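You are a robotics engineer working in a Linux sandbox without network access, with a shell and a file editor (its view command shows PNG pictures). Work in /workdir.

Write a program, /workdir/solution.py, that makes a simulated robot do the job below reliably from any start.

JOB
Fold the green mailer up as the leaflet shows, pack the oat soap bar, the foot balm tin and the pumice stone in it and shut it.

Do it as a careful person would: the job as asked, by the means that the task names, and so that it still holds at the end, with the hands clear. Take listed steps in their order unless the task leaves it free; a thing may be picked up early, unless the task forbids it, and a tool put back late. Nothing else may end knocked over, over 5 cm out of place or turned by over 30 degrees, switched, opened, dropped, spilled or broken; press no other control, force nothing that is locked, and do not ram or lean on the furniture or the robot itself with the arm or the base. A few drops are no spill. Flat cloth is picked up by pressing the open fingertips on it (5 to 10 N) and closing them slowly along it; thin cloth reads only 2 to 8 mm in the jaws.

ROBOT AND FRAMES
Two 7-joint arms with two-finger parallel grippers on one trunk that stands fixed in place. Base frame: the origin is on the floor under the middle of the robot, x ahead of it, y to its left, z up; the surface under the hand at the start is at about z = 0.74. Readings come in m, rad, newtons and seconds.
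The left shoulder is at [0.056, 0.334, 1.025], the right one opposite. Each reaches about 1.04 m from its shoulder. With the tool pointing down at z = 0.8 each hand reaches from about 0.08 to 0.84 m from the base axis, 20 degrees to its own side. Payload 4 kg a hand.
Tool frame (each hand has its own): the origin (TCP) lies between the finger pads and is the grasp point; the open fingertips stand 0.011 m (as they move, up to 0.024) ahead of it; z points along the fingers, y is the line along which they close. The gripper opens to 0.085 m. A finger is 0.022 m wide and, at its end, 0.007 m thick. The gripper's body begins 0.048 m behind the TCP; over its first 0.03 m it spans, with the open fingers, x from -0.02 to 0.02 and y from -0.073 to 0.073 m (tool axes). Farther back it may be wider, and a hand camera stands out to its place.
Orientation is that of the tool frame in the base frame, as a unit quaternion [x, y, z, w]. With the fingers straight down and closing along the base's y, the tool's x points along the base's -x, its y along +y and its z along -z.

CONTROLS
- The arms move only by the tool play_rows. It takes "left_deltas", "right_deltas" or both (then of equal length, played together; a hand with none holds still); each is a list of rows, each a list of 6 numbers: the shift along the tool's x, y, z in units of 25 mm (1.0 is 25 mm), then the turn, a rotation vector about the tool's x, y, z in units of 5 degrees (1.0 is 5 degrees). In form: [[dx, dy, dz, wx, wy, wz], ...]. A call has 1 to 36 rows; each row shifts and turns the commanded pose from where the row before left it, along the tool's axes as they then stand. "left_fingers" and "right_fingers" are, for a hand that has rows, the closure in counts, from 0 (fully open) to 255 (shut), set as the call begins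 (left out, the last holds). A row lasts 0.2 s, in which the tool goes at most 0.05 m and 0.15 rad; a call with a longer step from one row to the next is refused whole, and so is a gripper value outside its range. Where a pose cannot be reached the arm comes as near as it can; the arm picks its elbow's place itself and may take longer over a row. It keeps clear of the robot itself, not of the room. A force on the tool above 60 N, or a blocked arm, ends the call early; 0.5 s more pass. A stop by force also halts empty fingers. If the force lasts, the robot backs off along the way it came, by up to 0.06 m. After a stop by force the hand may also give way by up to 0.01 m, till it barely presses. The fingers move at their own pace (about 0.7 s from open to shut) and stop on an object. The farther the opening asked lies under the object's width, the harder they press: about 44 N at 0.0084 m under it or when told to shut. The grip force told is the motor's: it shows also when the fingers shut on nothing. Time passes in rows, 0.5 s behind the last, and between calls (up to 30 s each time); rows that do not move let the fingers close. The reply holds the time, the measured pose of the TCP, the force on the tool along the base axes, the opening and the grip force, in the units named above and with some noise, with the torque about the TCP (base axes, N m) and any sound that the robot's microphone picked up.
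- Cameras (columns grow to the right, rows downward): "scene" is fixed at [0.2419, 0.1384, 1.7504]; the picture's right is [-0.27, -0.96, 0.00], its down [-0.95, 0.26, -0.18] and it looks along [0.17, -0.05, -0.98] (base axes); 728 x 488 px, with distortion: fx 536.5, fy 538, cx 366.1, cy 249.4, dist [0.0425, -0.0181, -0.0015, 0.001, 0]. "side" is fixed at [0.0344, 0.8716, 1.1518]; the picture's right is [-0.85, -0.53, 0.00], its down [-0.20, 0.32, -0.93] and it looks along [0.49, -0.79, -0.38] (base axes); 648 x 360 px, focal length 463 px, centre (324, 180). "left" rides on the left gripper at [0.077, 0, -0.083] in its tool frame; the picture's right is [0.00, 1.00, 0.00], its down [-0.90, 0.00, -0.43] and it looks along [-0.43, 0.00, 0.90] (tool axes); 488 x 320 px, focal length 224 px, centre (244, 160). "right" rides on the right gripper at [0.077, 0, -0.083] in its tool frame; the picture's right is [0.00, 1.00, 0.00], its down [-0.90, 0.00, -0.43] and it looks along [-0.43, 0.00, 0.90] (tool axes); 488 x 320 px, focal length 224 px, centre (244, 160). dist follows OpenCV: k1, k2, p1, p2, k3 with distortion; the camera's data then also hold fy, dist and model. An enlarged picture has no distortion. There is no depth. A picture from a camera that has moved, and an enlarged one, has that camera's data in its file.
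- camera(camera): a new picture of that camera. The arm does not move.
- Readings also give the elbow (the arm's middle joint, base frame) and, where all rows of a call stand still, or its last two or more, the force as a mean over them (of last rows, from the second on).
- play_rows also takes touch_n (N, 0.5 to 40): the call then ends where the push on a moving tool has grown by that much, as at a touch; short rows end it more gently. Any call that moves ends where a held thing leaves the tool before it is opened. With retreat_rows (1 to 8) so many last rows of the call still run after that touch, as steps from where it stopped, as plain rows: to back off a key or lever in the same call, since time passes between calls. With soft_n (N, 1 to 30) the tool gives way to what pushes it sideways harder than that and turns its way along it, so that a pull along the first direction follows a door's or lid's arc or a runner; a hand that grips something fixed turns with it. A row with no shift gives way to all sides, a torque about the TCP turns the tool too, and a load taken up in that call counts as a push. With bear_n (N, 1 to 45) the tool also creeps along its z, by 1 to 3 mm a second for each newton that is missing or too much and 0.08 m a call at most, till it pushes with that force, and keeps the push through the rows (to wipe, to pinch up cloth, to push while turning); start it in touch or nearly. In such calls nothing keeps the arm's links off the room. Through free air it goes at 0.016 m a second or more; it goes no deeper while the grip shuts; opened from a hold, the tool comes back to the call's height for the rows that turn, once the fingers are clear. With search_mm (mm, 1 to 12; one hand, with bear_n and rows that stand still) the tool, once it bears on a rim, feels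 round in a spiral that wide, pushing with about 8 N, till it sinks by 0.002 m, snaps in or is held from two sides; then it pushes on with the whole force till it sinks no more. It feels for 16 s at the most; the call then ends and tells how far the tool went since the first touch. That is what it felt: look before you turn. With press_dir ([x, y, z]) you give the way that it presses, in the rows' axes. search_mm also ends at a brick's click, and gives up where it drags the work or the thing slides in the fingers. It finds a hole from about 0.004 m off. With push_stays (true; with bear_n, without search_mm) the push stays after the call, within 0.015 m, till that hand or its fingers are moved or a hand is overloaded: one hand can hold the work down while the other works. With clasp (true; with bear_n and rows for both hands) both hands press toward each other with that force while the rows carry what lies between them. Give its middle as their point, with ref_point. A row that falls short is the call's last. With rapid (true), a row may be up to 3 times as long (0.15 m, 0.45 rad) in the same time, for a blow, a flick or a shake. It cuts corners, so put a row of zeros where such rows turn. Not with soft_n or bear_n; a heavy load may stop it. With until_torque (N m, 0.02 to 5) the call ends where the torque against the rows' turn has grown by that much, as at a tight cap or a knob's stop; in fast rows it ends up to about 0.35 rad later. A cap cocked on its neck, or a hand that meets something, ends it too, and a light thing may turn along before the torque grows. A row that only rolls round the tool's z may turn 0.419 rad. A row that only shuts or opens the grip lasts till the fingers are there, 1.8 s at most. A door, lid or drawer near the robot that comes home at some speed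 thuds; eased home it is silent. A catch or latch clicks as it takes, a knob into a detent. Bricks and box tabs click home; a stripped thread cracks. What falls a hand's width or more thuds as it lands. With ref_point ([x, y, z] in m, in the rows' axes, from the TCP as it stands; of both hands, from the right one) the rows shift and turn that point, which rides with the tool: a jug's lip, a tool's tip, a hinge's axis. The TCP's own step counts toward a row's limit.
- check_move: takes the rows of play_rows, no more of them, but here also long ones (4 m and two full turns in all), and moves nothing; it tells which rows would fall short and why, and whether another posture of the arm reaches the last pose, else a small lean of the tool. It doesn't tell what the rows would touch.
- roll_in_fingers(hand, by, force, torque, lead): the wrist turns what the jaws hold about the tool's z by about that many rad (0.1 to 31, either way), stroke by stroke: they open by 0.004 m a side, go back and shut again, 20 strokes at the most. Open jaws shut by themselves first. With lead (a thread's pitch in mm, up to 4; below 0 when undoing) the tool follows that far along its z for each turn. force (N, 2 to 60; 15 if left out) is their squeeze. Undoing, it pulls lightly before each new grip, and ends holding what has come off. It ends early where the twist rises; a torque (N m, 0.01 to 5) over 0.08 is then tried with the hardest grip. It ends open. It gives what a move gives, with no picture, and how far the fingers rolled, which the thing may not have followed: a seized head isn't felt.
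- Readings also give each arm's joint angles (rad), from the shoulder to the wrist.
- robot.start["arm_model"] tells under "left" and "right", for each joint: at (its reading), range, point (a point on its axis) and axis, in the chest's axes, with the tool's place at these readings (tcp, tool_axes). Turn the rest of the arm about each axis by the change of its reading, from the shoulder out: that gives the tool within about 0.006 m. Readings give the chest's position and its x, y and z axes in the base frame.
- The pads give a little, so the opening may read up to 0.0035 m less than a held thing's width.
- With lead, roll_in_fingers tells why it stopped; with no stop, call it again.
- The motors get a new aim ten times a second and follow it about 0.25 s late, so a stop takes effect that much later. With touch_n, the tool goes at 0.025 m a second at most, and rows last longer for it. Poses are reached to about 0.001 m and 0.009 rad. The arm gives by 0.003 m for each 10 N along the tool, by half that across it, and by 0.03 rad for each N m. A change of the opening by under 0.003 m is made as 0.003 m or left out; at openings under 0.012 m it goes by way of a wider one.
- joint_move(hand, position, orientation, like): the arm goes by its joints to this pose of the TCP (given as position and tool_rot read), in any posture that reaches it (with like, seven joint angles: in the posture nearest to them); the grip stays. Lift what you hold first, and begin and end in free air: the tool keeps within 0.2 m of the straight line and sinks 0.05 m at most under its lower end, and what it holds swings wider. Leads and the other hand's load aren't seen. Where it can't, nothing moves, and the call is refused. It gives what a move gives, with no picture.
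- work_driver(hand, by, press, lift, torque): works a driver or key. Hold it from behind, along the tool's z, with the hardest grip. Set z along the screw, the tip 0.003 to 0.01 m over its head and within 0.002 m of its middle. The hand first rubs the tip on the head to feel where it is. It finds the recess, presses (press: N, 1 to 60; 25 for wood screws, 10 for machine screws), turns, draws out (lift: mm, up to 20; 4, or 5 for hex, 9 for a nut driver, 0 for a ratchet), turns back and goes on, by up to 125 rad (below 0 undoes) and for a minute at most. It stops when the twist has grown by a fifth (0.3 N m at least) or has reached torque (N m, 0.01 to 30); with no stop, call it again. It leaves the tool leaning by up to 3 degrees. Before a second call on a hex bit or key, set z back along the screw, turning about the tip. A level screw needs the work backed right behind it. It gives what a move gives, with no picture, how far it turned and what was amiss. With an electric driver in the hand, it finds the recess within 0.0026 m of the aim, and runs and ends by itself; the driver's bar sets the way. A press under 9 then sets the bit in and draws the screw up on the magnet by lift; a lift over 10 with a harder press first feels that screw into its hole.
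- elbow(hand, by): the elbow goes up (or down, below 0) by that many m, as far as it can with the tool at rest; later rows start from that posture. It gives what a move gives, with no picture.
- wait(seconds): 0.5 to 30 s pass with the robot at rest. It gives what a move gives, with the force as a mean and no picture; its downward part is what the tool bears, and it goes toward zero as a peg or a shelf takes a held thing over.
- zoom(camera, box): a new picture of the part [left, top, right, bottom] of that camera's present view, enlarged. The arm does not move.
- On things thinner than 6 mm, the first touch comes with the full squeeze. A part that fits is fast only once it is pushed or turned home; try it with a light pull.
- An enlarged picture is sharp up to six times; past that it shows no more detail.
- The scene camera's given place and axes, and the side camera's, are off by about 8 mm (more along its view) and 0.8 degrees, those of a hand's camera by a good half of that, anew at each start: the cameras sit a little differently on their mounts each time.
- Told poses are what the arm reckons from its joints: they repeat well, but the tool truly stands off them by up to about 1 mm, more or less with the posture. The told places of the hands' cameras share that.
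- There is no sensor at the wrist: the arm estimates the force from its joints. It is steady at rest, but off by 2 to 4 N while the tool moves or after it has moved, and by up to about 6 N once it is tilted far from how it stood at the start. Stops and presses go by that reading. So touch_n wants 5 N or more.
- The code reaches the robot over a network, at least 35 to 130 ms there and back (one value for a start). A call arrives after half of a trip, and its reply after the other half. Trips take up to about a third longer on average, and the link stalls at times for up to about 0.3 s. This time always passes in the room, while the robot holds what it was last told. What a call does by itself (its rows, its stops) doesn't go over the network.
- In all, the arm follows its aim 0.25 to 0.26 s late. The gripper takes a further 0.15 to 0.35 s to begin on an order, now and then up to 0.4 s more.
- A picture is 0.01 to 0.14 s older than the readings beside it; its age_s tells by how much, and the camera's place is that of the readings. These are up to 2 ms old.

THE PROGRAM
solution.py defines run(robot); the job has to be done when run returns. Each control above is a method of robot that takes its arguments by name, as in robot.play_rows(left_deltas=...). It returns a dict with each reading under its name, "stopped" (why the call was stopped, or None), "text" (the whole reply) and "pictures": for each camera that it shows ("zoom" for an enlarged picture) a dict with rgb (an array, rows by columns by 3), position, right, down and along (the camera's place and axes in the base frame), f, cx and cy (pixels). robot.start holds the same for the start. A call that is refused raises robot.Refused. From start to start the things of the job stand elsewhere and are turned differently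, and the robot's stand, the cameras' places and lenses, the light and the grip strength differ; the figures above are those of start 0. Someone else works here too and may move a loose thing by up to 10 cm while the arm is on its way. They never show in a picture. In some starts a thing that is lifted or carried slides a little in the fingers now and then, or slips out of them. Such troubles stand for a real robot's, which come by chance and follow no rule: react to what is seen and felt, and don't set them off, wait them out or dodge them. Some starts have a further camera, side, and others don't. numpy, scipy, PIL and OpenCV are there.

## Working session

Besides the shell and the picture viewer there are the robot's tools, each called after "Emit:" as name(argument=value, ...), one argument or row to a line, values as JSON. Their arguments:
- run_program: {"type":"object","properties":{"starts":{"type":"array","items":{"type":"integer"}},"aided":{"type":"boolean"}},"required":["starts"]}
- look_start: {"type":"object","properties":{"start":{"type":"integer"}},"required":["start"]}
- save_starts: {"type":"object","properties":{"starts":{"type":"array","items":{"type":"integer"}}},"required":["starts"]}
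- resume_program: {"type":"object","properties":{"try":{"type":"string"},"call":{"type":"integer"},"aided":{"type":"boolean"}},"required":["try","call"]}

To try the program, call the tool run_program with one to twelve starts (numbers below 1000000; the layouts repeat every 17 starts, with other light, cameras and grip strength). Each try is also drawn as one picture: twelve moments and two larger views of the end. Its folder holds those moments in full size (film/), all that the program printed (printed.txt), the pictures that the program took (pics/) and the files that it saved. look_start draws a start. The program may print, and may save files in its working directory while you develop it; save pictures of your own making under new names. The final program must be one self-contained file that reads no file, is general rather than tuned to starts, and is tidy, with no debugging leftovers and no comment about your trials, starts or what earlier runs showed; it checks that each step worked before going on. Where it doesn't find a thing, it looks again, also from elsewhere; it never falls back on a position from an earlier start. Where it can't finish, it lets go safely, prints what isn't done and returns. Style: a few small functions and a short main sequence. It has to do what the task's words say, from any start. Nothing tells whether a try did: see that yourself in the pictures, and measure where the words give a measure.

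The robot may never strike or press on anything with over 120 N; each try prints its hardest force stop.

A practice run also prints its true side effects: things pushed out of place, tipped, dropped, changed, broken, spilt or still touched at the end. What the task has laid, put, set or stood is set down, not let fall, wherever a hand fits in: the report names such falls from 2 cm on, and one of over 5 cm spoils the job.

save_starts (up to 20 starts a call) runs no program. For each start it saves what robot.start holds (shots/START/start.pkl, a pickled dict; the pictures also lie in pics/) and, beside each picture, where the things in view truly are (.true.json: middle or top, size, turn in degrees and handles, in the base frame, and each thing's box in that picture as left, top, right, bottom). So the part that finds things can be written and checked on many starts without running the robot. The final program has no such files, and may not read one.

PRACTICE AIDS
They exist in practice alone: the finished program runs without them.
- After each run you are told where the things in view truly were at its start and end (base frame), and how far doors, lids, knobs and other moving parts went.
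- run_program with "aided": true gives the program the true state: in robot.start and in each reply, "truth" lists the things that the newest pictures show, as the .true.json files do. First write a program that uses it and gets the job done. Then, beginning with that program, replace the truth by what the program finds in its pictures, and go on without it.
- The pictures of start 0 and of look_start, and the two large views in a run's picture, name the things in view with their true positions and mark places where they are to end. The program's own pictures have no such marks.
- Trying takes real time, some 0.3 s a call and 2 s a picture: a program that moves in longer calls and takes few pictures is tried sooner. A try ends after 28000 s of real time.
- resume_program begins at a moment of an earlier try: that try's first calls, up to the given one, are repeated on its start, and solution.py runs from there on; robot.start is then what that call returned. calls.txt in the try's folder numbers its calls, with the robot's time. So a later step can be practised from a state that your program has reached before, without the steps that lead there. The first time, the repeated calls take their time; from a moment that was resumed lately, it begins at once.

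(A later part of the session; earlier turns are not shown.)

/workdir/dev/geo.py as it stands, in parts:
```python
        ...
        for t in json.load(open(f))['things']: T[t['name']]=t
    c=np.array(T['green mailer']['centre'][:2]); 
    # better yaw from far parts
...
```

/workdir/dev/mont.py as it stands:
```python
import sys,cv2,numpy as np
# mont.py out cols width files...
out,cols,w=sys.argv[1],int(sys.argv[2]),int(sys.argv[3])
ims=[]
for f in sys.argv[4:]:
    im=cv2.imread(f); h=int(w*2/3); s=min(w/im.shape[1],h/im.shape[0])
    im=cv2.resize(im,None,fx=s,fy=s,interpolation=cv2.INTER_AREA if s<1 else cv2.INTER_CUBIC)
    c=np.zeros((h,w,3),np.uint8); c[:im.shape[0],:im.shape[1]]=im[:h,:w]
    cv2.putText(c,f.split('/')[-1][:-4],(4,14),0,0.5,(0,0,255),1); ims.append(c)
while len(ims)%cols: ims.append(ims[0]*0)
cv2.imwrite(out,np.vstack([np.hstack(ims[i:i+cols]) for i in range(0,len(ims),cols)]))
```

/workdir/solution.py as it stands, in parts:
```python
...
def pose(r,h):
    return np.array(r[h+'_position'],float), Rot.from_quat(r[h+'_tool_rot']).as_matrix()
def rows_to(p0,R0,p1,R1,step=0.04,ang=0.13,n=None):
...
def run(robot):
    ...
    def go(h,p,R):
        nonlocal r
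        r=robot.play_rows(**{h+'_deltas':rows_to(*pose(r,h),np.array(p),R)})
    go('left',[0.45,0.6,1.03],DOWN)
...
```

View /workdir/dev/rect.png

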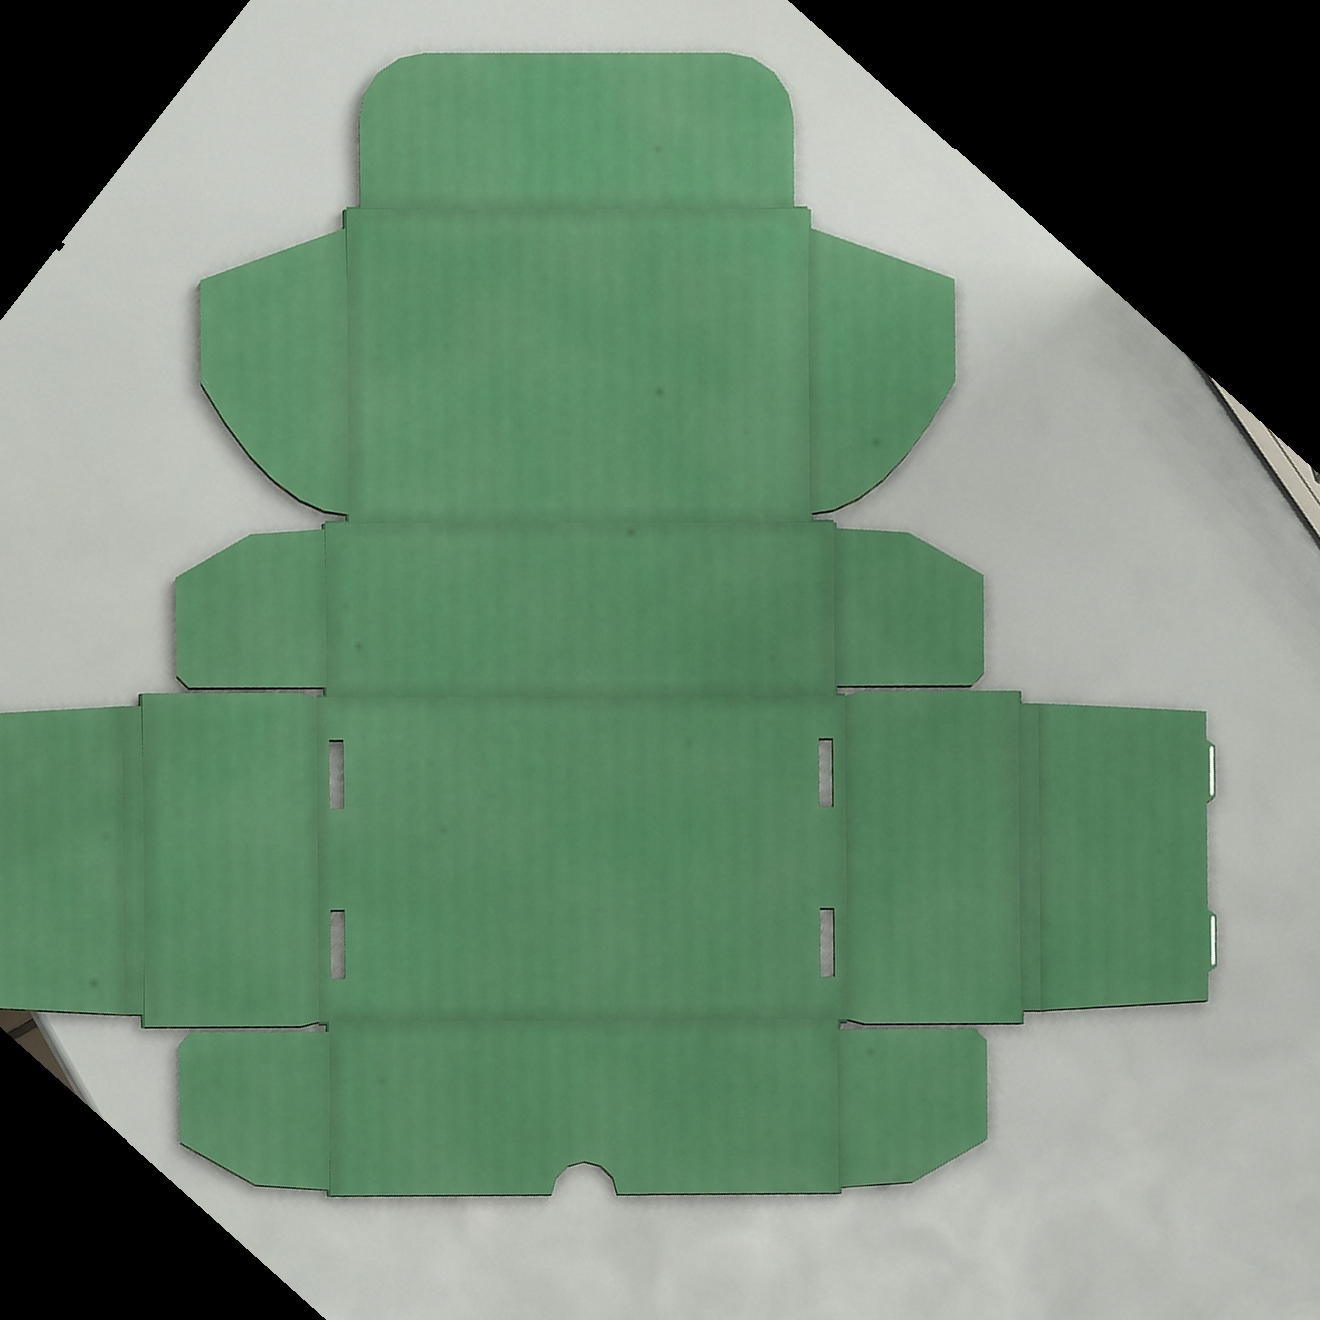

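```bash
cd /workdir; cat > dev/lib1.py <<'EOF'
import numpy as np, cv2, json
from scipy.spatial.transform import Rotation as Rot
np.set_printoptions(precision=1,suppress=True,linewidth=200)
def rot(axis,deg):
    a={'x':[1,0,0],'y':[0,1,0],'z':[0,0,1]}[axis] if isinstance(axis,str) else axis
    return Rot.from_rotvec(np.array(a,float)/np.linalg.norm(a)*np.radians(deg)).as_matrix()
DOWN=np.diag([-1.,1,-1])
def tiplen(gap):  # mm
    return 11+np.sqrt(57.5**2-(37-(85-gap)/2)**2)-44
def counts(gap): return int(np.clip(round(255*(1-gap/85)),0,255))
class Bot:
    def __init__(s,robot):
        s.robot=robot; s.r=robot.start; s.n=0
        s.cmd={h:s.meas(h) for h in('left','right')}
        s.gap={h:s.r[h+'_finger_gap']*1000 for h in('left','right')}
        s.T={}
        s.o=np.zeros(3); s.B=np.eye(3)
        s.note(s.r)
    def note(s,r):
        for t in r.get('truth',[]) or []: s.T[t['name'].replace('green mailer ','')]=t
    def call(s,name,**k):
        s.n+=1
        r=getattr(s.robot,name)(**k); s.note(r)
        if 'left_position' in r: s.r=r
        return r
    def frame(s):
        t=s.T['green mailer']; s.o=np.array(t['centre'][:2]+[0.74])*1000; s.B=rot('z',t['yaw'])
    def meas(s,h):
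        return np.array(s.r[h+'_position'])*1000, Rot.from_quat(s.r[h+'_tool_rot']).as_matrix()
    def local(s,h,pt=(0,0,0)):
        p,R=s.meas(h); return s.B.T@(p+R@np.array(pt)-s.o)
    def force(s,h): return s.B.T@np.array(s.r.get(h+'_mean force',s.r[h+'_force']))
    def W(s,p,R,pt=(0,0,0)):
        R=s.B@R; return s.o+s.B@np.array(p,float)-R@np.array(pt,float),R
    def rows(s,h,way,step,ang):
        p0,R0=s.cmd[h]; out=[]
        for p1,R1 in way:
            rv=Rot.from_matrix(R0.T@R1).as_rotvec()
            n=max(1,int(np.ceil(max(np.linalg.norm(p1-p0)/step,np.degrees(np.linalg.norm(rv))/ang)-1e-6)))
            R=R0
            for i in range(n):
                out.append([float(v) for v in list(R.T@(p1-p0)/n/25)+list(rv/n/np.radians(5))]); R=R@Rot.from_rotvec(rv/n).as_matrix()
            p0,R0=p1,R1
        s.cmd[h]=(p0,R0)
        return out
    def play(s,left=None,right=None,lg=None,rg=None,step=35,ang=7.5,still=0,**k):
        rows={}
        for h,w,g in(('left',left,lg),('right',right,rg)):
            if w is not None or g is not None: rows[h]=s.rows(h,w or [s.cmd[h]],step,ang)
        n=max(len(v) for v in rows.values())+still
        for h in rows: rows[h]+=[[0]*6]*(n-len(rows[h]))
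        for i in range(0,n,36):
            a={h+'_deltas':v[i:i+36] for h,v in rows.items()}
            for h,g in(('left',lg),('right',rg)):
                if g is not None and i==0: a[h+'_fingers']=counts(g); s.gap[h]=g
            r=s.call('play_rows',**a,**k)
            if r['stopped']:
                print('  stopped:',r['stopped'])
                for h in rows: s.cmd[h]=s.meas(h)
                break
        if 'bear_n' in k:
            for h in rows: s.cmd[h]=s.meas(h)
        return r
    def show(s,tag=''):
        o=f'[{s.n}] {tag:14s}'
        for h in('left','right'):
            g=s.r[h+'_finger_gap']*1000
            o+=f" {h[0]} tip{s.local(h,(0,0,tiplen(g)))} err{s.B.T@(s.meas(h)[0]-s.cmd[h][0])} F{s.force(h)} g{g:.1f}"
        print(o)
    def angles(s,r=None):
        r=r or s.r
        o=[]
        for t in r.get('truth',[]):
            n=t['name'].replace('green mailer ','')
            if 'now' in t and abs(t['now'])>0.5: o.append(f"{n}={t['now']:.0f}")
            if n=='green mailer': o.append(f"BOX {s.B.T@(np.array(t['centre'])*1000-s.o)} yaw{t['yaw']} tilt{t['tilt']}")
        print('      ',', '.join(o))
    def look(s,cam='scene',c=(0,0,20),half=200):
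        p=s.robot.start['pictures'][cam] if cam in s.robot.start.get('pictures',{}) else None
        if p is None:
            if not hasattr(s,'cams'): s.cams={}
            if cam not in s.cams: s.cams[cam]=s.call('camera',camera=cam)['pictures'][cam]
            p=s.cams[cam]
        d=(s.o+s.B@np.array(c))/1000-p['position']; z=d@p['along']
        u,v=p['cx']+p['f']*(d@p['right'])/z,p['cy']+p['f']*(d@p['down'])/z
        H,W=p['rgb'].shape[:2]; w=min(p['f']*half/1000/z,W/2-1); hh=w*H/W
        u=np.clip(u,w,W-w); v=np.clip(v,hh,H-hh)
        r=s.call('zoom',camera=cam,box=[int(u-w),int(v-hh),int(u+w),int(v+hh)]); s.angles(r); return r
EOF
cat > dev/e1.py <<'EOF'
def run(robot):
    b=Bot(robot); b.frame()
    tip=(0,0,24.2)
    RL=rot('x',-25)@rot('z',0)@DOWN      # leaning to the back; camera to -x_b
    RR=rot('x',10)@rot('z',90)@DOWN
    RR=rot('z',90)@DOWN
    b.play(left=[b.W((0,10,150),RL,tip),b.W((0,10,10),RL,tip)],lg=0); b.show('L above')
    r=b.play(left=[b.W((0,10,-5),RL,tip)],touch_n=6,step=2); b.show('L touch'); print(r['text'])
    r=b.play(left=[b.cmd['left']],still=3); b.show('L still')
    r=b.play(left=[b.cmd['left']],still=3); b.show('L still')
    p,R=b.cmd['left']; b.play(left=[(p-[0,0,2],R)],still=3); b.show('L -2')
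    b.play(right=[b.W((40,-130,200),RR,tip),b.W((40,-130,10),RR,tip)],rg=0); b.show('R above')
    r=b.play(right=[b.W((40,-130,-5),RR,tip)],touch_n=6,step=2); b.show('R touch')
    r=b.play(right=[b.cmd['right']],still=3); b.show('R still')
    b.look('side',(0,-50,50),200); b.look('scene'); b.call('camera',camera='left'); b.call('camera',camera='right')
EOF
cat dev/lib1.py dev/e1.py > solution.py
```

```text
(no output)
```

Emit:
run_program(
  starts=[0],
  aided=true,
)

```text
start 0: the program ran to its end; ended at 19 s after 12 calls; force stops 0; side effects: none; picture: runs/004_start0/film.png
truly, at the start (base frame, m): green mailer middle [0.405, 0.232, 0.741], turned -72.0 degrees; oat soap bar middle [0.469, -0.124, 0.755], turned 89.0 degrees; green mailer inside top [0.409, 0.233, 0.743], turned -72.0 degrees; foot balm tin middle [0.391, -0.122, 0.754], turned 89.0 degrees; pumice stone middle [0.313, -0.12, 0.755], turned 89.0 degrees; green mailer left lid wing middle [0.533, 0.376, 0.741], turned to 0.0 degrees (shut 90.0, open 0.0); green mailer left back ear middle [0.45, 0.361, 0.741], turned to 0.0 degrees (shut 90.0, open 0.0); green mailer lid middle [0.562, 0.282, 0.741], turned to -0.0 degrees (shut 90.0, open 0.0); gift tray middle [0.391, -0.122, 0.746], turned 89.0 degrees; green mailer back wall middle [0.485, 0.258, 0.741], turned to -0.0 degrees (shut 90.0, open 0.0); green mailer tuck flap middle [0.636, 0.306, 0.741], turned to -0.0 degrees (shut 90.0, open 0.0); green mailer left outer wall middle [0.37, 0.344, 0.741], turned to -0.0 degrees (shut 90.0, open 0.0); green mailer left wall top middle [0.36, 0.375, 0.741], turned to 0.0 degrees (shut 90.0, open 0.0); green mailer right inner wall middle [0.461, 0.059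, 0.741], turned to 0.0 degrees (shut 90.0, open 0.0); green mailer left inner wall middle [0.35, 0.405, 0.741], turned to 0.0 degrees (shut 90.0, open 0.0); green mailer right lid wing middle [0.592, 0.189, 0.741], turned to 0.0 degrees (shut 90.0, open 0.0)
truly, at the end (base frame, m): green mailer middle [0.405, 0.232, 0.741], turned -72.0 degrees; oat soap bar middle [0.469, -0.124, 0.755], turned 89.0 degrees; green mailer inside top [0.409, 0.233, 0.743], turned -72.0 degrees; foot balm tin middle [0.391, -0.122, 0.754], turned 89.0 degrees; pumice stone middle [0.313, -0.12, 0.755], turned 89.0 degrees; green mailer front wall middle [0.327, 0.207, 0.741], turned to 0.0 degrees (shut 90.0, open 0.0); green mailer back wall middle [0.485, 0.258, 0.741], turned to -0.0 degrees (shut 90.0, open 0.0); green mailer right front ear middle [0.361, 0.104, 0.741], turned to -0.0 degrees (shut 90.0, open 0.0); green mailer right outer wall middle [0.441, 0.12, 0.741], turned to -0.0 degrees (shut 90.0, open 0.0); green mailer left outer wall middle [0.37, 0.344, 0.741], turned to -0.0 degrees (shut 90.0, open 0.0); green mailer right back ear middle [0.516, 0.154, 0.741], turned to 0.0 degrees (shut 90.0, open 0.0); green mailer left back ear middle [0.45, 0.361, 0.741], turned to 0.0 degrees (shut 90.0, open 0.0); green mailer left front ear middle [0.295, 0.311, 0.741], turned to -0.0 degrees (shut 90.0, open 0.0); green mailer lid middle [0.562, 0.282, 0.741], turned to -0.0 degrees (shut 90.0, open 0.0); green mailer right wall top middle [0.451, 0.089, 0.741], turned to 0.0 degrees (shut 90.0, open 0.0); green mailer left wall top middle [0.36, 0.375, 0.741], turned to 0.0 degrees (shut 90.0, open 0.0)
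truly, parts that move: green mailer left lid wing turns from 90 (shut) to 0 (open) degrees: 0 at the start, 0 to 0 on the way, 0 at the end; green mailer left back ear turns from 90 (shut) to 0 (open) degrees: 0 at the start, 0 to 0 on the way, 0 at the end; green mailer lid turns from 90 (shut) to 0 (open) degrees: -0 at the start, -0 to -0 on the way, -0 at the end; green mailer back wall turns from 90 (shut) to 0 (open) degrees: -0 at the start, -0 to -0 on the way, -0 at the end; green mailer tuck flap turns from 90 (shut) to 0 (open) degrees: -0 at the start, -0 to -0 on the way, -0 at the end; green mailer left outer wall turns from 90 (shut) to 0 (open) degrees: -0 at the start, -0 to -0 on the way, -0 at the end; green mailer left wall top turns from 90 (shut) to 0 (open) degrees: 0 at the start, 0 to 0 on the way, 0 at the end; green mailer right inner wall turns from 90 (shut) to 0 (open) degrees: 0 at the start, 0 to 0 on the way, 0 at the end
[1] L above        l tip[ 0.2  7.4 33.5] err[ 0.3 -2.5 23.6] F[-2.2  0.9  0. ] g0.0 r tip[367.3  13.3 262.4] err[0.  0.  0.1] F[-0.2 -0.3  0.4] g85.2
[2] L touch        l tip[ 0.6  6.8 19.1] err[ 0.5 -3.4 24.3] F[-3.6 -0.4 -0.8] g0.0 r tip[367.4  13.2 262.3] err[ 0.1 -0.   0. ] F[-0.2  0.2  0.4] g85.2
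t: 5.9
left_position: [0.4212, 0.2367, 0.7812]
left_tool_rot: [0.569, 0.794, -0.172, -0.124]
left_force: [-1.5, 3.3, -0.8]
left_wrist_torque: [-0.36, -0.02, 0.08]
left_finger_gap: 0.0
left_gripper_force: 35.3
left_joint angles: [-0.468, 1.84, -2.012, 1.691, 1.333, 2.042, 3.061]
left_elbow: [0.4173, 0.527, 0.9178]
right_position: [0.5311, -0.1133, 1.0132]
right_tool_rot: [0.0, 1.0, 0.0, 0.0]
right_force: [0.1, 0.2, 0.4]
right_wrist_torque: [-0.06, -0.02, 0.25]
right_finger_gap: 0.0852
right_gripper_force: 0.2
right_joint angles: [0.12, 0.592, -0.565, 1.241, 0.307, 1.395, 2.48]
right_elbow: [0.2911, -0.309, 1.3759]
left joints allow a turn about the tool's z of: [0.0, -6.283]
chest position: [-0.0002, -0.0001, 1.0249]
chest axes: [[1.0, -0.0001, 0.0], [0.0001, 1.0, 0.0], [0.0, 0.0, 1.0]]
[3] L still        l tip[ 0.4  6.7 19.2] err[ 0.4 -3.4 24.3] F[-3.1 -0.5 -0.9] g0.0 r tip[367.3  13.3 262.3] err[0. 0. 0.] F[-0.2 -0.   0.3] g85.2
[4] L still        l tip[ 0.4  6.7 19.2] err[ 0.4 -3.4 24.3] F[-3.1 -0.5 -0.9] g0.0 r tip[367.3  13.3 262.3] err[0. 0. 0.] F[-0.3 -0.   0.3] g85.2
[5] L -2           l tip[ 0.2  6.4 16.7] err[ 0.2 -3.7 23.8] F[-2.7 -0.5 -0.7] g0.0 r tip[367.4  13.2 262.3] err[ 0.1 -0.   0. ] F[-0.3 -0.   0.3] g85.2
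[6] R above        l tip[ 0.2  6.6 16.8] err[ 0.2 -3.6 23.9] F[-2.7 -0.8 -0.7] g0.0 r tip[  39.4 -129.3    9. ] err[-0.7  0.6 -1. ] F[-0.  -0.4  1.7] g0.0
  stopped: stopped in row 8 (right hand): the force on the tool changed by as much as was asked; the commanded pose now lies on the row's line, as far along as the tool got
[7] R touch        l tip[ 0.2  6.6 16.8] err[ 0.2 -3.6 23.9] F[-2.6 -0.8 -0.6] g0.0 r tip[  40.3 -129.7   -0.4] err[0. 0. 0.] F[ 1.1 -0.8  1.9] g0.0
[8] R still        l tip[ 0.2  6.6 16.8] err[ 0.2 -3.6 23.9] F[-2.6 -0.8 -0.6] g0.0 r tip[  39.6 -130.    -0.5] err[-0.7 -0.4 -0.1] F[ 0.7 -0.4  1.1] g0.0
       BOX [0. 0. 1.] yaw-72.0 tilt0
       BOX [0. 0. 1.] yaw-72.0 tilt0
```

```bash
cd /workdir; cat runs/004_start0/calls.txt;  python3 dev/mont.py dev/a.png 2 728 $(ls runs/004_start0/pics/*.png | tail -4)
```

```text
1 3.6 s play_rows
2 5.9 s play_rows
3 7.5 s play_rows
4 9.1 s play_rows
5 10.6 s play_rows
6 14.7 s play_rows
7 16.9 s play_rows
8 18.4 s play_rows
9 18.5 s zoom
10 18.7 s zoom
11 18.8 s camera
12 19.0 s camera
```

View /workdir/dev/a.png

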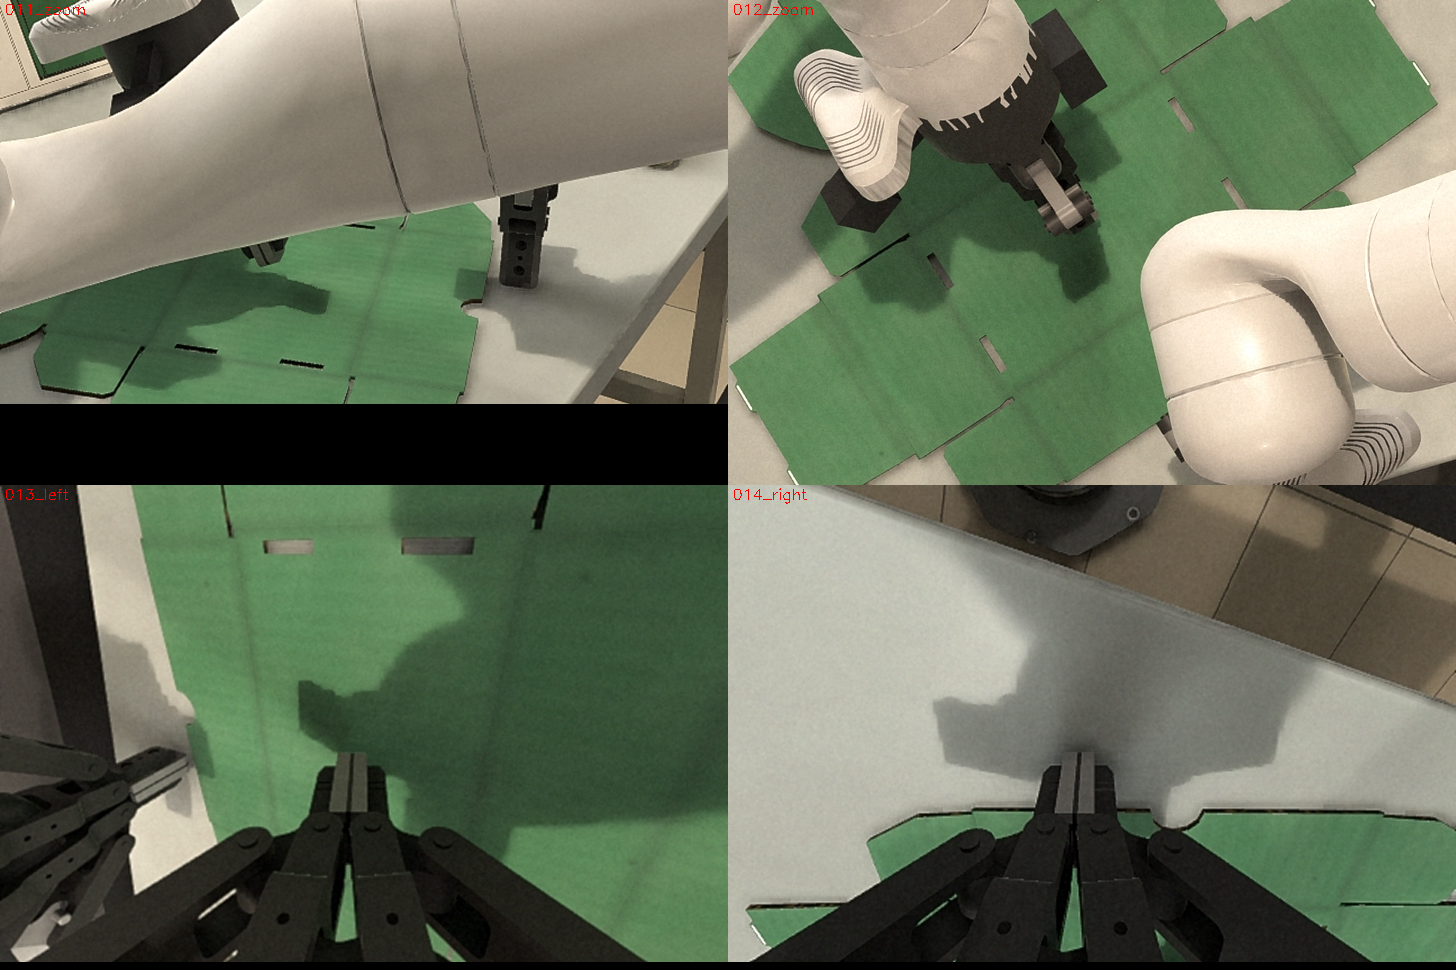

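```bash
cd /workdir; cat >> dev/lib1.py <<'EOF'
    def split(s,R):
        """world rotation -> (yaw in -35..325, lean rotvec)"""
        z=R[:,2]; ax=np.cross([0,0,-1],z); a=np.arctan2(np.linalg.norm(ax),-z[2])
        lv=ax/max(np.linalg.norm(ax),1e-9)*a
        Y=Rot.from_rotvec(-lv).as_matrix()@R@DOWN.T
        return (np.degrees(np.arctan2(Y[1,0],Y[0,0]))+35)%360-35,lv
    def sweep(s,h,p1,R1,start=None):
        p0,R0=start or s.cmd[h]; y0,l0=s.split(R0); y1,l1=s.split(R1)
        n=max(1,int(np.ceil(max(np.linalg.norm(p1-p0)/40,(abs(y1-y0)+np.degrees(np.linalg.norm(l1-l0)))/7.4))))
        return [(p0+(p1-p0)*t,Rot.from_rotvec(l0+(l1-l0)*t).as_matrix()@rot('z',y0+(y1-y0)*t)@DOWN) for t in np.arange(1,n+1)/n]
EOF
cat > dev/e1.py <<'EOF'
def run(robot):
    b=Bot(robot); b.frame()
    tip=(0,0,24.2)
    RL=rot('y',-25)@rot('z',270)@DOWN
    RR=rot('z',90)@DOWN
    b.play(left=b.sweep('left',*b.W((-20,10,150),RL,tip))+[b.W((-20,10,15),RL,tip)],lg=0,step=45); b.show('L above')
    r=b.play(left=[b.W((-20,10,-5),RL,tip)],touch_n=6,step=2); b.show('L touch'); print(r['text'])
    r=b.play(left=[b.cmd['left']],still=3); b.show('L still')
    for i in range(3):
        p,R=b.cmd['left']; b.play(left=[(p-[0,0,1],R)],still=3); b.show('L -1')
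    b.play(right=b.sweep('right',*b.W((40,-130,200),RR,tip))+[b.W((40,-130,10),RR,tip)],rg=0); b.show('R above')
    b.play(right=[b.W((40,-130,0),RR,tip)],step=3,still=3); b.show('R down')
    for y in np.arange(-125,-119.9,1):
        b.play(right=[b.W((40,y,0),RR,tip)],step=3,still=3); b.show(f'R y {y}')
    b.look('side',(0,-50,50),150)
    def arc(a,rad=56): return b.W((40,-54-11-rad*np.cos(np.radians(a)),rad*np.sin(np.radians(a))),RR,tip)
    for a in (5,10,20,30):
        b.play(right=[arc(a)],step=2,still=3); b.show(f'R arc {a}'); b.look('side',(0,-50,50),150)
EOF
cat dev/lib1.py dev/e1.py > solution.py
```

```text
(no output)
```

Emit:
run_program(
  starts=[0],
  aided=true,
)

```text
start 0: the program ran to its end; ended at 41 s after 23 calls; force stops 0; side effects: gift mailer is still touched; picture: runs/005_start0/film.png
truly, at the start (base frame, m): green mailer middle [0.405, 0.232, 0.741], turned -72.0 degrees; oat soap bar middle [0.469, -0.124, 0.755], turned 89.0 degrees; green mailer inside top [0.409, 0.233, 0.743], turned -72.0 degrees; foot balm tin middle [0.391, -0.122, 0.754], turned 89.0 degrees; pumice stone middle [0.313, -0.12, 0.755], turned 89.0 degrees; green mailer left lid wing middle [0.533, 0.376, 0.741], turned to 0.0 degrees (shut 90.0, open 0.0); green mailer left back ear middle [0.45, 0.361, 0.741], turned to 0.0 degrees (shut 90.0, open 0.0); green mailer lid middle [0.562, 0.282, 0.741], turned to -0.0 degrees (shut 90.0, open 0.0); gift tray middle [0.391, -0.122, 0.746], turned 89.0 degrees; green mailer back wall middle [0.485, 0.258, 0.741], turned to -0.0 degrees (shut 90.0, open 0.0); green mailer tuck flap middle [0.636, 0.306, 0.741], turned to -0.0 degrees (shut 90.0, open 0.0); green mailer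 left outer wall middle [0.37, 0.344, 0.741], turned to -0.0 degrees (shut 90.0, open 0.0); green mailer left wall top middle [0.36, 0.375, 0.741], turned to 0.0 degrees (shut 90.0, open 0.0); green mailer right inner wall middle [0.461, 0.059, 0.741], turned to 0.0 degrees (shut 90.0, open 0.0); green mailer left inner wall middle [0.35, 0.405, 0.741], turned to 0.0 degrees (shut 90.0, open 0.0); green mailer right lid wing middle [0.592, 0.189, 0.741], turned to 0.0 degrees (shut 90.0, open 0.0)
truly, at the end (base frame, m): green mailer middle [0.407, 0.233, 0.741], turned -72.0 degrees; oat soap bar middle [0.469, -0.124, 0.755], turned 89.0 degrees; green mailer inside top [0.411, 0.234, 0.743], turned -72.0 degrees; foot balm tin middle [0.391, -0.122, 0.754], turned 89.0 degrees; pumice stone middle [0.313, -0.12, 0.755], turned 89.0 degrees; green mailer front wall middle [0.328, 0.207, 0.742], turned to 0.7 degrees (shut 90.0, open 0.0); green mailer back wall middle [0.486, 0.259, 0.741], turned to 0.0 degrees (shut 90.0, open 0.0); green mailer left outer wall middle [0.37, 0.344, 0.742], turned to 0.0 degrees (shut 90.0, open 0.0); green mailer right front ear middle [0.363, 0.104, 0.742], turned to 0.0 degrees (shut 90.0, open 0.0); green mailer left back ear middle [0.45, 0.361, 0.742], turned to 0.0 degrees (shut 90.0, open 0.0); green mailer left front ear middle [0.295, 0.31, 0.742], turned to 0.0 degrees (shut 90.0, open 0.0); green mailer left wall top middle [0.36, 0.375, 0.742], turned to -0.0 degrees (shut 90.0, open 0.0); green mailer right outer wall middle [0.443, 0.121, 0.742], turned to 0.0 degrees (shut 90.0, open 0.0); green mailer left inner wall middle [0.35, 0.405, 0.742], turned to -0.0 degrees (shut 90.0, open 0.0); green mailer right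 back ear middle [0.518, 0.155, 0.742], turned to 0.0 degrees (shut 90.0, open 0.0); green mailer lid middle [0.563, 0.284, 0.741], turned to -0.0 degrees (shut 90.0, open 0.0)
truly, parts that move: green mailer left lid wing turns from 90 (shut) to 0 (open) degrees: 0 at the start, 0 to 0 on the way, 0 at the end; green mailer left back ear turns from 90 (shut) to 0 (open) degrees: 0 at the start, 0 to 0 on the way, 0 at the end; green mailer lid turns from 90 (shut) to 0 (open) degrees: -0 at the start, -0 to -0 on the way, -0 at the end; green mailer back wall turns from 90 (shut) to 0 (open) degrees: -0 at the start, -0 to -0 on the way, 0 at the end; green mailer tuck flap turns from 90 (shut) to 0 (open) degrees: -0 at the start, -0 to -0 on the way, -0 at the end; green mailer left outer wall turns from 90 (shut) to 0 (open) degrees: -0 at the start, -0 to -0 on the way, 0 at the end; green mailer left wall top turns from 90 (shut) to 0 (open) degrees: 0 at the start, 0 to 0 on the way, -0 at the end; green mailer right inner wall turns from 90 (shut) to 0 (open) degrees: 0 at the start, 0 to 0 on the way, 0 at the end
ip[367.4  13.2 262.3] err[ 0.1 -0.   0. ] F[ 0.3  0.1 -0.1] g85.2
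[5] L -1           l tip[-19.9  10.    3.9] err[0.  0.  1.7] F[-1.7  4.2  4. ] g0.0 r tip[367.3  13.1 262.3] err[ 0.1 -0.1  0. ] F[ 0.3  0.1 -0.1] g85.2
[6] L -1           l tip[-19.9  10.    3.5] err[0.  0.  2.3] F[-1.8  3.9  6.6] g0.0 r tip[367.3  13.1 262.4] err[ 0.1 -0.1  0.1] F[ 0.3  0.1 -0.1] g85.2
[7] R above        l tip[-19.9  10.    3.5] err[0.  0.  2.3] F[-1.9  4.   6.6] g0.0 r tip[  39.9 -129.6   10.2] err[-0.1  0.3  0.2] F[1.3 0.4 1.6] g0.0
[8] R down         l tip[-19.9  10.    3.5] err[0.  0.  2.3] F[-1.9  4.   6.7] g0.0 r tip[  40.3 -129.4    0.6] err[0.3 0.5 0.6] F[ 1.4 -0.   1.4] g0.0
[9] R y -125.0     l tip[-19.9  10.    3.5] err[0.  0.  2.3] F[-1.9  4.   6.7] g0.0 r tip[  40.2 -124.8    0.1] err[0.2 0.2 0.1] F[0.9 0.3 0.8] g0.0
[10] R y -124.0     l tip[-19.9  10.    3.5] err[0.  0.  2.3] F[-1.9  4.1  6.6] g0.0 r tip[  40.7 -124.     0.2] err[ 0.7 -0.   0.2] F[0.8 0.4 0.6] g0.0
[11] R y -123.0     l tip[-19.9  10.    3.5] err[0.  0.  2.3] F[-1.8  4.1  6.6] g0.0 r tip[  40.  -123.4    0.6] err[ 0.  -0.4  0.6] F[0.7 0.9 1.2] g0.0
[12] R y -122.0     l tip[-19.9  10.    3.5] err[0.  0.  2.3] F[-1.8  4.1  6.6] g0.0 r tip[  40.2 -122.8    0.6] err[ 0.2 -0.8  0.6] F[0.7 0.3 1.5] g0.0
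[13] R y -121.0     l tip[-20.   10.4   3.5] err[-0.1  0.3  2.3] F[-1.8  4.4  6.5] g0.0 r tip[  40.2 -122.     0.6] err[ 0.2 -1.   0.6] F[ 1.4 -1.5  1.8] g0.0
[14] R y -120.0     l tip[-20.   10.7   3.4] err[-0.1  0.7  2.2] F[-1.9  4.9  6.5] g0.0 r tip[  40.4 -121.2    0.8] err[ 0.4 -1.1  0.8] F[ 0.9 -2.1  2. ] g0.0
       BOX [-0.3  2.2  1. ] yaw-72.0 tilt0
[16] R arc 5        l tip[-19.9  10.8   3.4] err[-0.1  0.8  2.2] F[-1.9  5.   6.5] g0.0 r tip[  39.8 -121.     5.3] err[-0.2 -0.2  0.4] F[1.3 0.8 1.1] g0.0
       BOX [-0.3  2.2  1. ] yaw-72.0 tilt0, front wall=1
[18] R arc 10       l tip[-19.9  10.8   3.4] err[-0.1  0.8  2.2] F[-2.   5.   6.5] g0.0 r tip[  40.1 -120.3   10.2] err[ 0.1 -0.2  0.5] F[0.8 1.1 0.5] g0.0
       BOX [-0.3  2.2  1. ] yaw-72.0 tilt0, front wall=1
[20] R arc 20       l tip[-19.9  10.8   3.4] err[-0.1  0.8  2.2] F[-2.   5.   6.5] g0.0 r tip[  39.9 -118.2   19.9] err[-0.1 -0.6  0.7] F[0.7 0.3 0.2] g0.0
       BOX [-0.3  2.2  1. ] yaw-72.0 tilt0, front wall=1
[22] R arc 30       l tip[-19.9  10.8   3.4] err[-0.1  0.8  2.2] F[-1.9  5.   6.5] g0.0 r tip[  40.1 -113.5   28.4] err[ 0.1 -0.   0.4] F[ 1.  -0.4 -0.1] g0.0
       BOX [-0.3  2.2  1. ] yaw-72.0 tilt0, front wall=1
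```

```bash
cd /workdir; head -32 runs/005_start0/printed.txt;  python3 dev/mont.py dev/a.png 2 728 $(ls runs/005_start0/pics/*.png | tail -5 | head -4)
```

```text
[1] L above        l tip[-20.1   9.7  15.3] err[-0.2 -0.3  0.4] F[-2.1  4.1 -1. ] g0.0 r tip[367.4  13.1 262.4] err[ 0.2 -0.2  0.1] F[ 0.4  0.3 -0.1] g85.2
  stopped: stopped in row 8 (left hand): the force on the tool changed by as much as was asked; the commanded pose now lies on the row's line, as far along as the tool got
[2] L touch        l tip[-19.9  10.    4.2] err[0. 0. 0.] F[-2.   4.5  1.2] g0.0 r tip[367.4  13.2 262.3] err[ 0.1 -0.   0. ] F[ 0.3  0.1 -0.1] g85.2
t: 9.7
left_position: [0.4052, 0.2637, 0.7662]
left_tool_rot: [0.965, 0.152, 0.034, 0.212]
left_force: [3.7, 3.3, 1.2]
left_wrist_torque: [-0.22, 0.55, -0.39]
left_finger_gap: 0.0
left_gripper_force: 35.2
left_joint angles: [-0.613, 0.764, -0.585, 2.3, -0.346, 0.112, 0.209]
left_elbow: [0.2923, 0.501, 1.3308]
right_position: [0.5311, -0.1133, 1.0132]
right_tool_rot: [0.0, 1.0, 0.0, 0.0]
right_force: [0.2, -0.3, -0.1]
right_wrist_torque: [0.13, 0.13, 0.09]
right_finger_gap: 0.0852
right_gripper_force: 0.2
right_joint angles: [0.12, 0.592, -0.565, 1.241, 0.307, 1.395, 2.48]
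right_elbow: [0.2911, -0.309, 1.3759]
left joints allow a turn about the tool's z of: [4.538, -4.189]
chest position: [-0.0002, -0.0001, 1.0249]
chest axes: [[1.0, 0.0, 0.0], [0.0, 1.0, 0.0], [0.0, 0.0, 1.0]]
stopped in row 8 (left hand): the force on the tool changed by as much as was asked; the commanded pose now lies on the row's line, as far along as the tool got
[3] L still        l tip[-19.9  10.    4.3] err[0.  0.  0.1] F[-1.8  4.4  0.8] g0.0 r tip[367.4  13.2 262.3] err[ 0.1 -0.   0. ] F[ 0.3  0.1 -0.1] g85.2
[4] L -1           l tip[-19.9  10.    4.2] err[0. 0. 1.] F[-1.5  4.3  1.7] g0.0 r tip[367.4  13.2 262.3] err[ 0.1 -0.   0. ] F[ 0.3  0.1 -0.1] g85.2
[5] L -1           l tip[-19.9  10.    3.9] err[0.  0.  1.7] F[-1.7  4.2  4. ] g0.0 r tip[367.3  13.1 262.3] err[ 0.1 -0.1  0. ] F[ 0.3  0.1 -0.1] g85.2
[6] L -1           l tip[-19.9  10.    3.5] err[0.  0.  2.3] F[-1.8  3.9  6.6] g0.0 r tip[367.3  13.1 262.4] err[ 0.1 -0.1  0.1] F[ 0.3  0.1 -0.1] g85.2
[7] R above        l tip[-19.9  10.    3.5] err[0.  0.  2.3] F[-1.9  4.   6.6] g0.0 r tip[  39.9 -129.6   10.2] err[-0.1  0.3  0.2] F[1.3 0.4 1.6] g0.0
[8] R down         l tip[-19.9  10.    3.5] err[0.  0.  2.3] F[-1.9  4.   6.7] g0.0 r tip[  40.3 -129.4    0.6] err[0.3 0.5 0.6] F[ 1.4 -0.   1.4] g0.0
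[9] R y -125.0     l tip[-19.9  10.    3.5] err[0.  0.  2.3] F[-1.9  4.   6.7] g0.0 r tip[  40.2 -124.8    0.1] err[0.2 0.2 0.1] F[0.9 0.3 0.8] g0.0
[10] R y -124.0     l tip[-19.9  10.    3.5] err[0.  0.  2.3] F[-1.9  4.1  6.6] g0.0 r tip[  40.7 -124.     0.2] err[ 0.7 -0.   0.2] F[0.8 0.4 0.6] g0.0
```

View /workdir/dev/a.png

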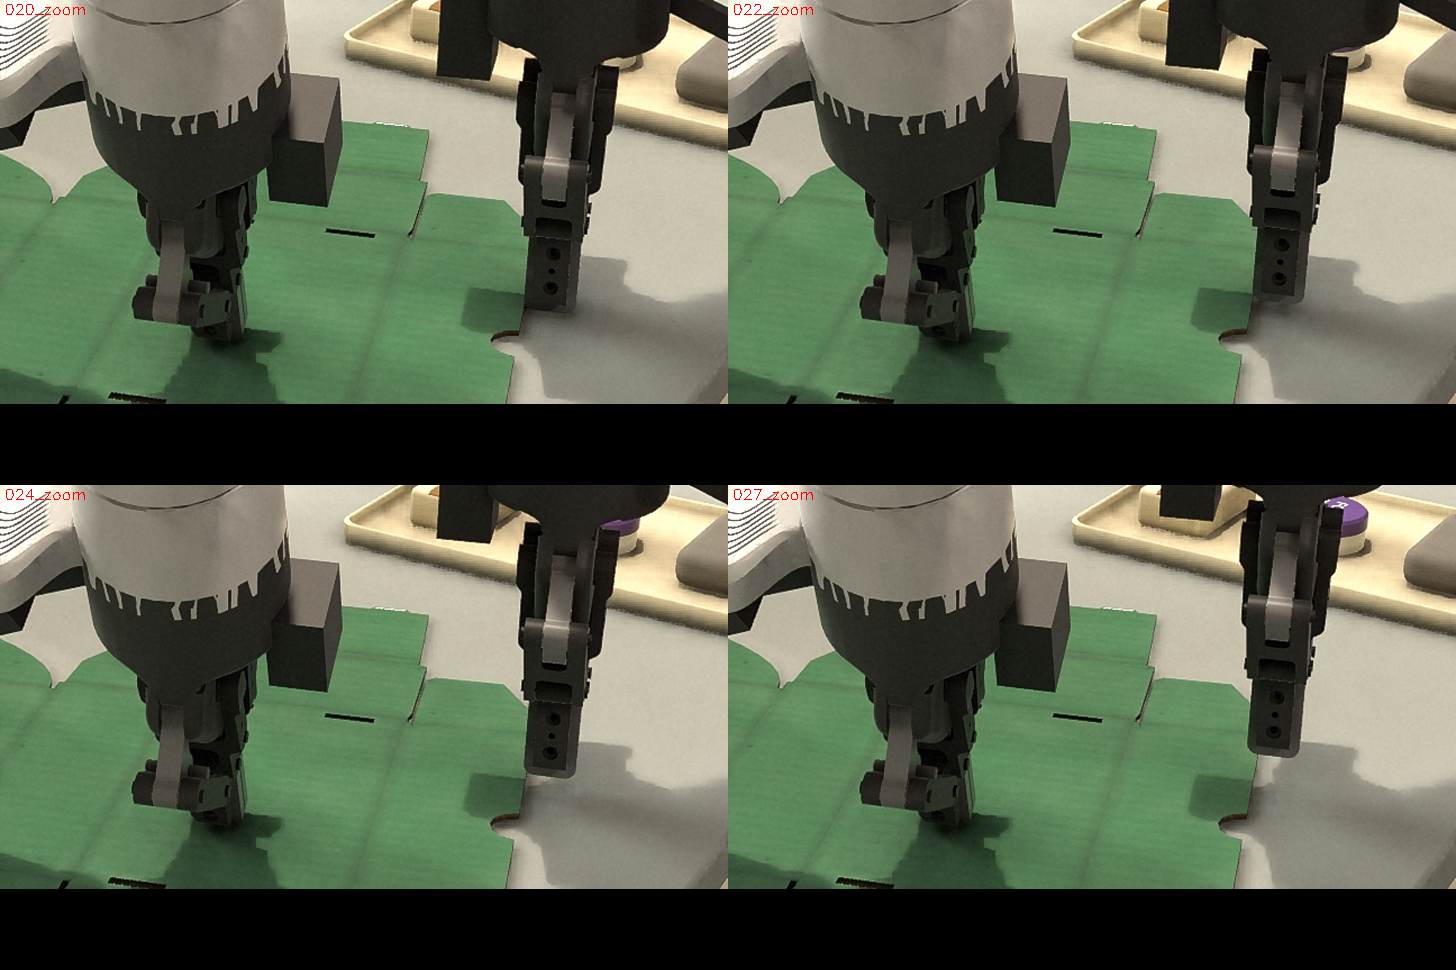

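```bash
cd /workdir; cat > dev/e2.py <<'EOF'
def run(robot):
    b=Bot(robot); b.frame()
    R0=rot('z',180)@DOWN     # tool y = -y_b ; camera to +x_b
    def P(a,gap,y,z,x=40):   # inner fingertip's inner edge at (x,y,z), outer finger raised by a
        return b.W((x,y,z),rot('x',-a)@R0,(0,-gap/2,tiplen(gap)))
    b.play(right=b.sweep('right',*P(-1,80,-36,150))+[P(-1,80,-36,10)],rg=80); b.show('R above')
    b.play(right=[P(-1,80,-36,-2)],step=3,still=3); b.show('R down'); print(b.r['right_wrist_torque'])
    b.look('side',(0,-50,30),120)
    b.play(rg=75,still=4); b.show('close'); print(b.r['right_wrist_torque'],b.r['right_gripper_force']); b.look('side',(0,-50,30),120)
    b.play(right=[P(-1,70,-41,-2)],rg=70,still=4); b.show('close'); print(b.r['right_wrist_torque'],b.r['right_gripper_force']); b.look('side',(0,-50,30),120)
    for a in (2,5,10,15,20):
        b.play(right=[P(a,70,-41,-2)],ang=2,still=3); b.show(f'a {a}'); print(b.r['right_wrist_torque'],b.r['right_gripper_force']); b.look('side',(0,-50,30),120)
EOF
cat dev/lib1.py dev/e2.py > solution.py; cat > dev/last.sh <<'EOF'
#!/bin/bash
# last.sh [cols] [width] [selection regex] : montage of the last run's pictures
d=$(ls -d /workdir/runs/* | tail -1); echo $d
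python3 /workdir/dev/mont.py /workdir/dev/a.png ${1:-3} ${2:-600} $(ls $d/pics/*.png | grep -v '/000_' | grep -E "${3:-.}" | tail -${4:-12})
EOF
chmod +x dev/last.sh
```

```text
(no output)
```

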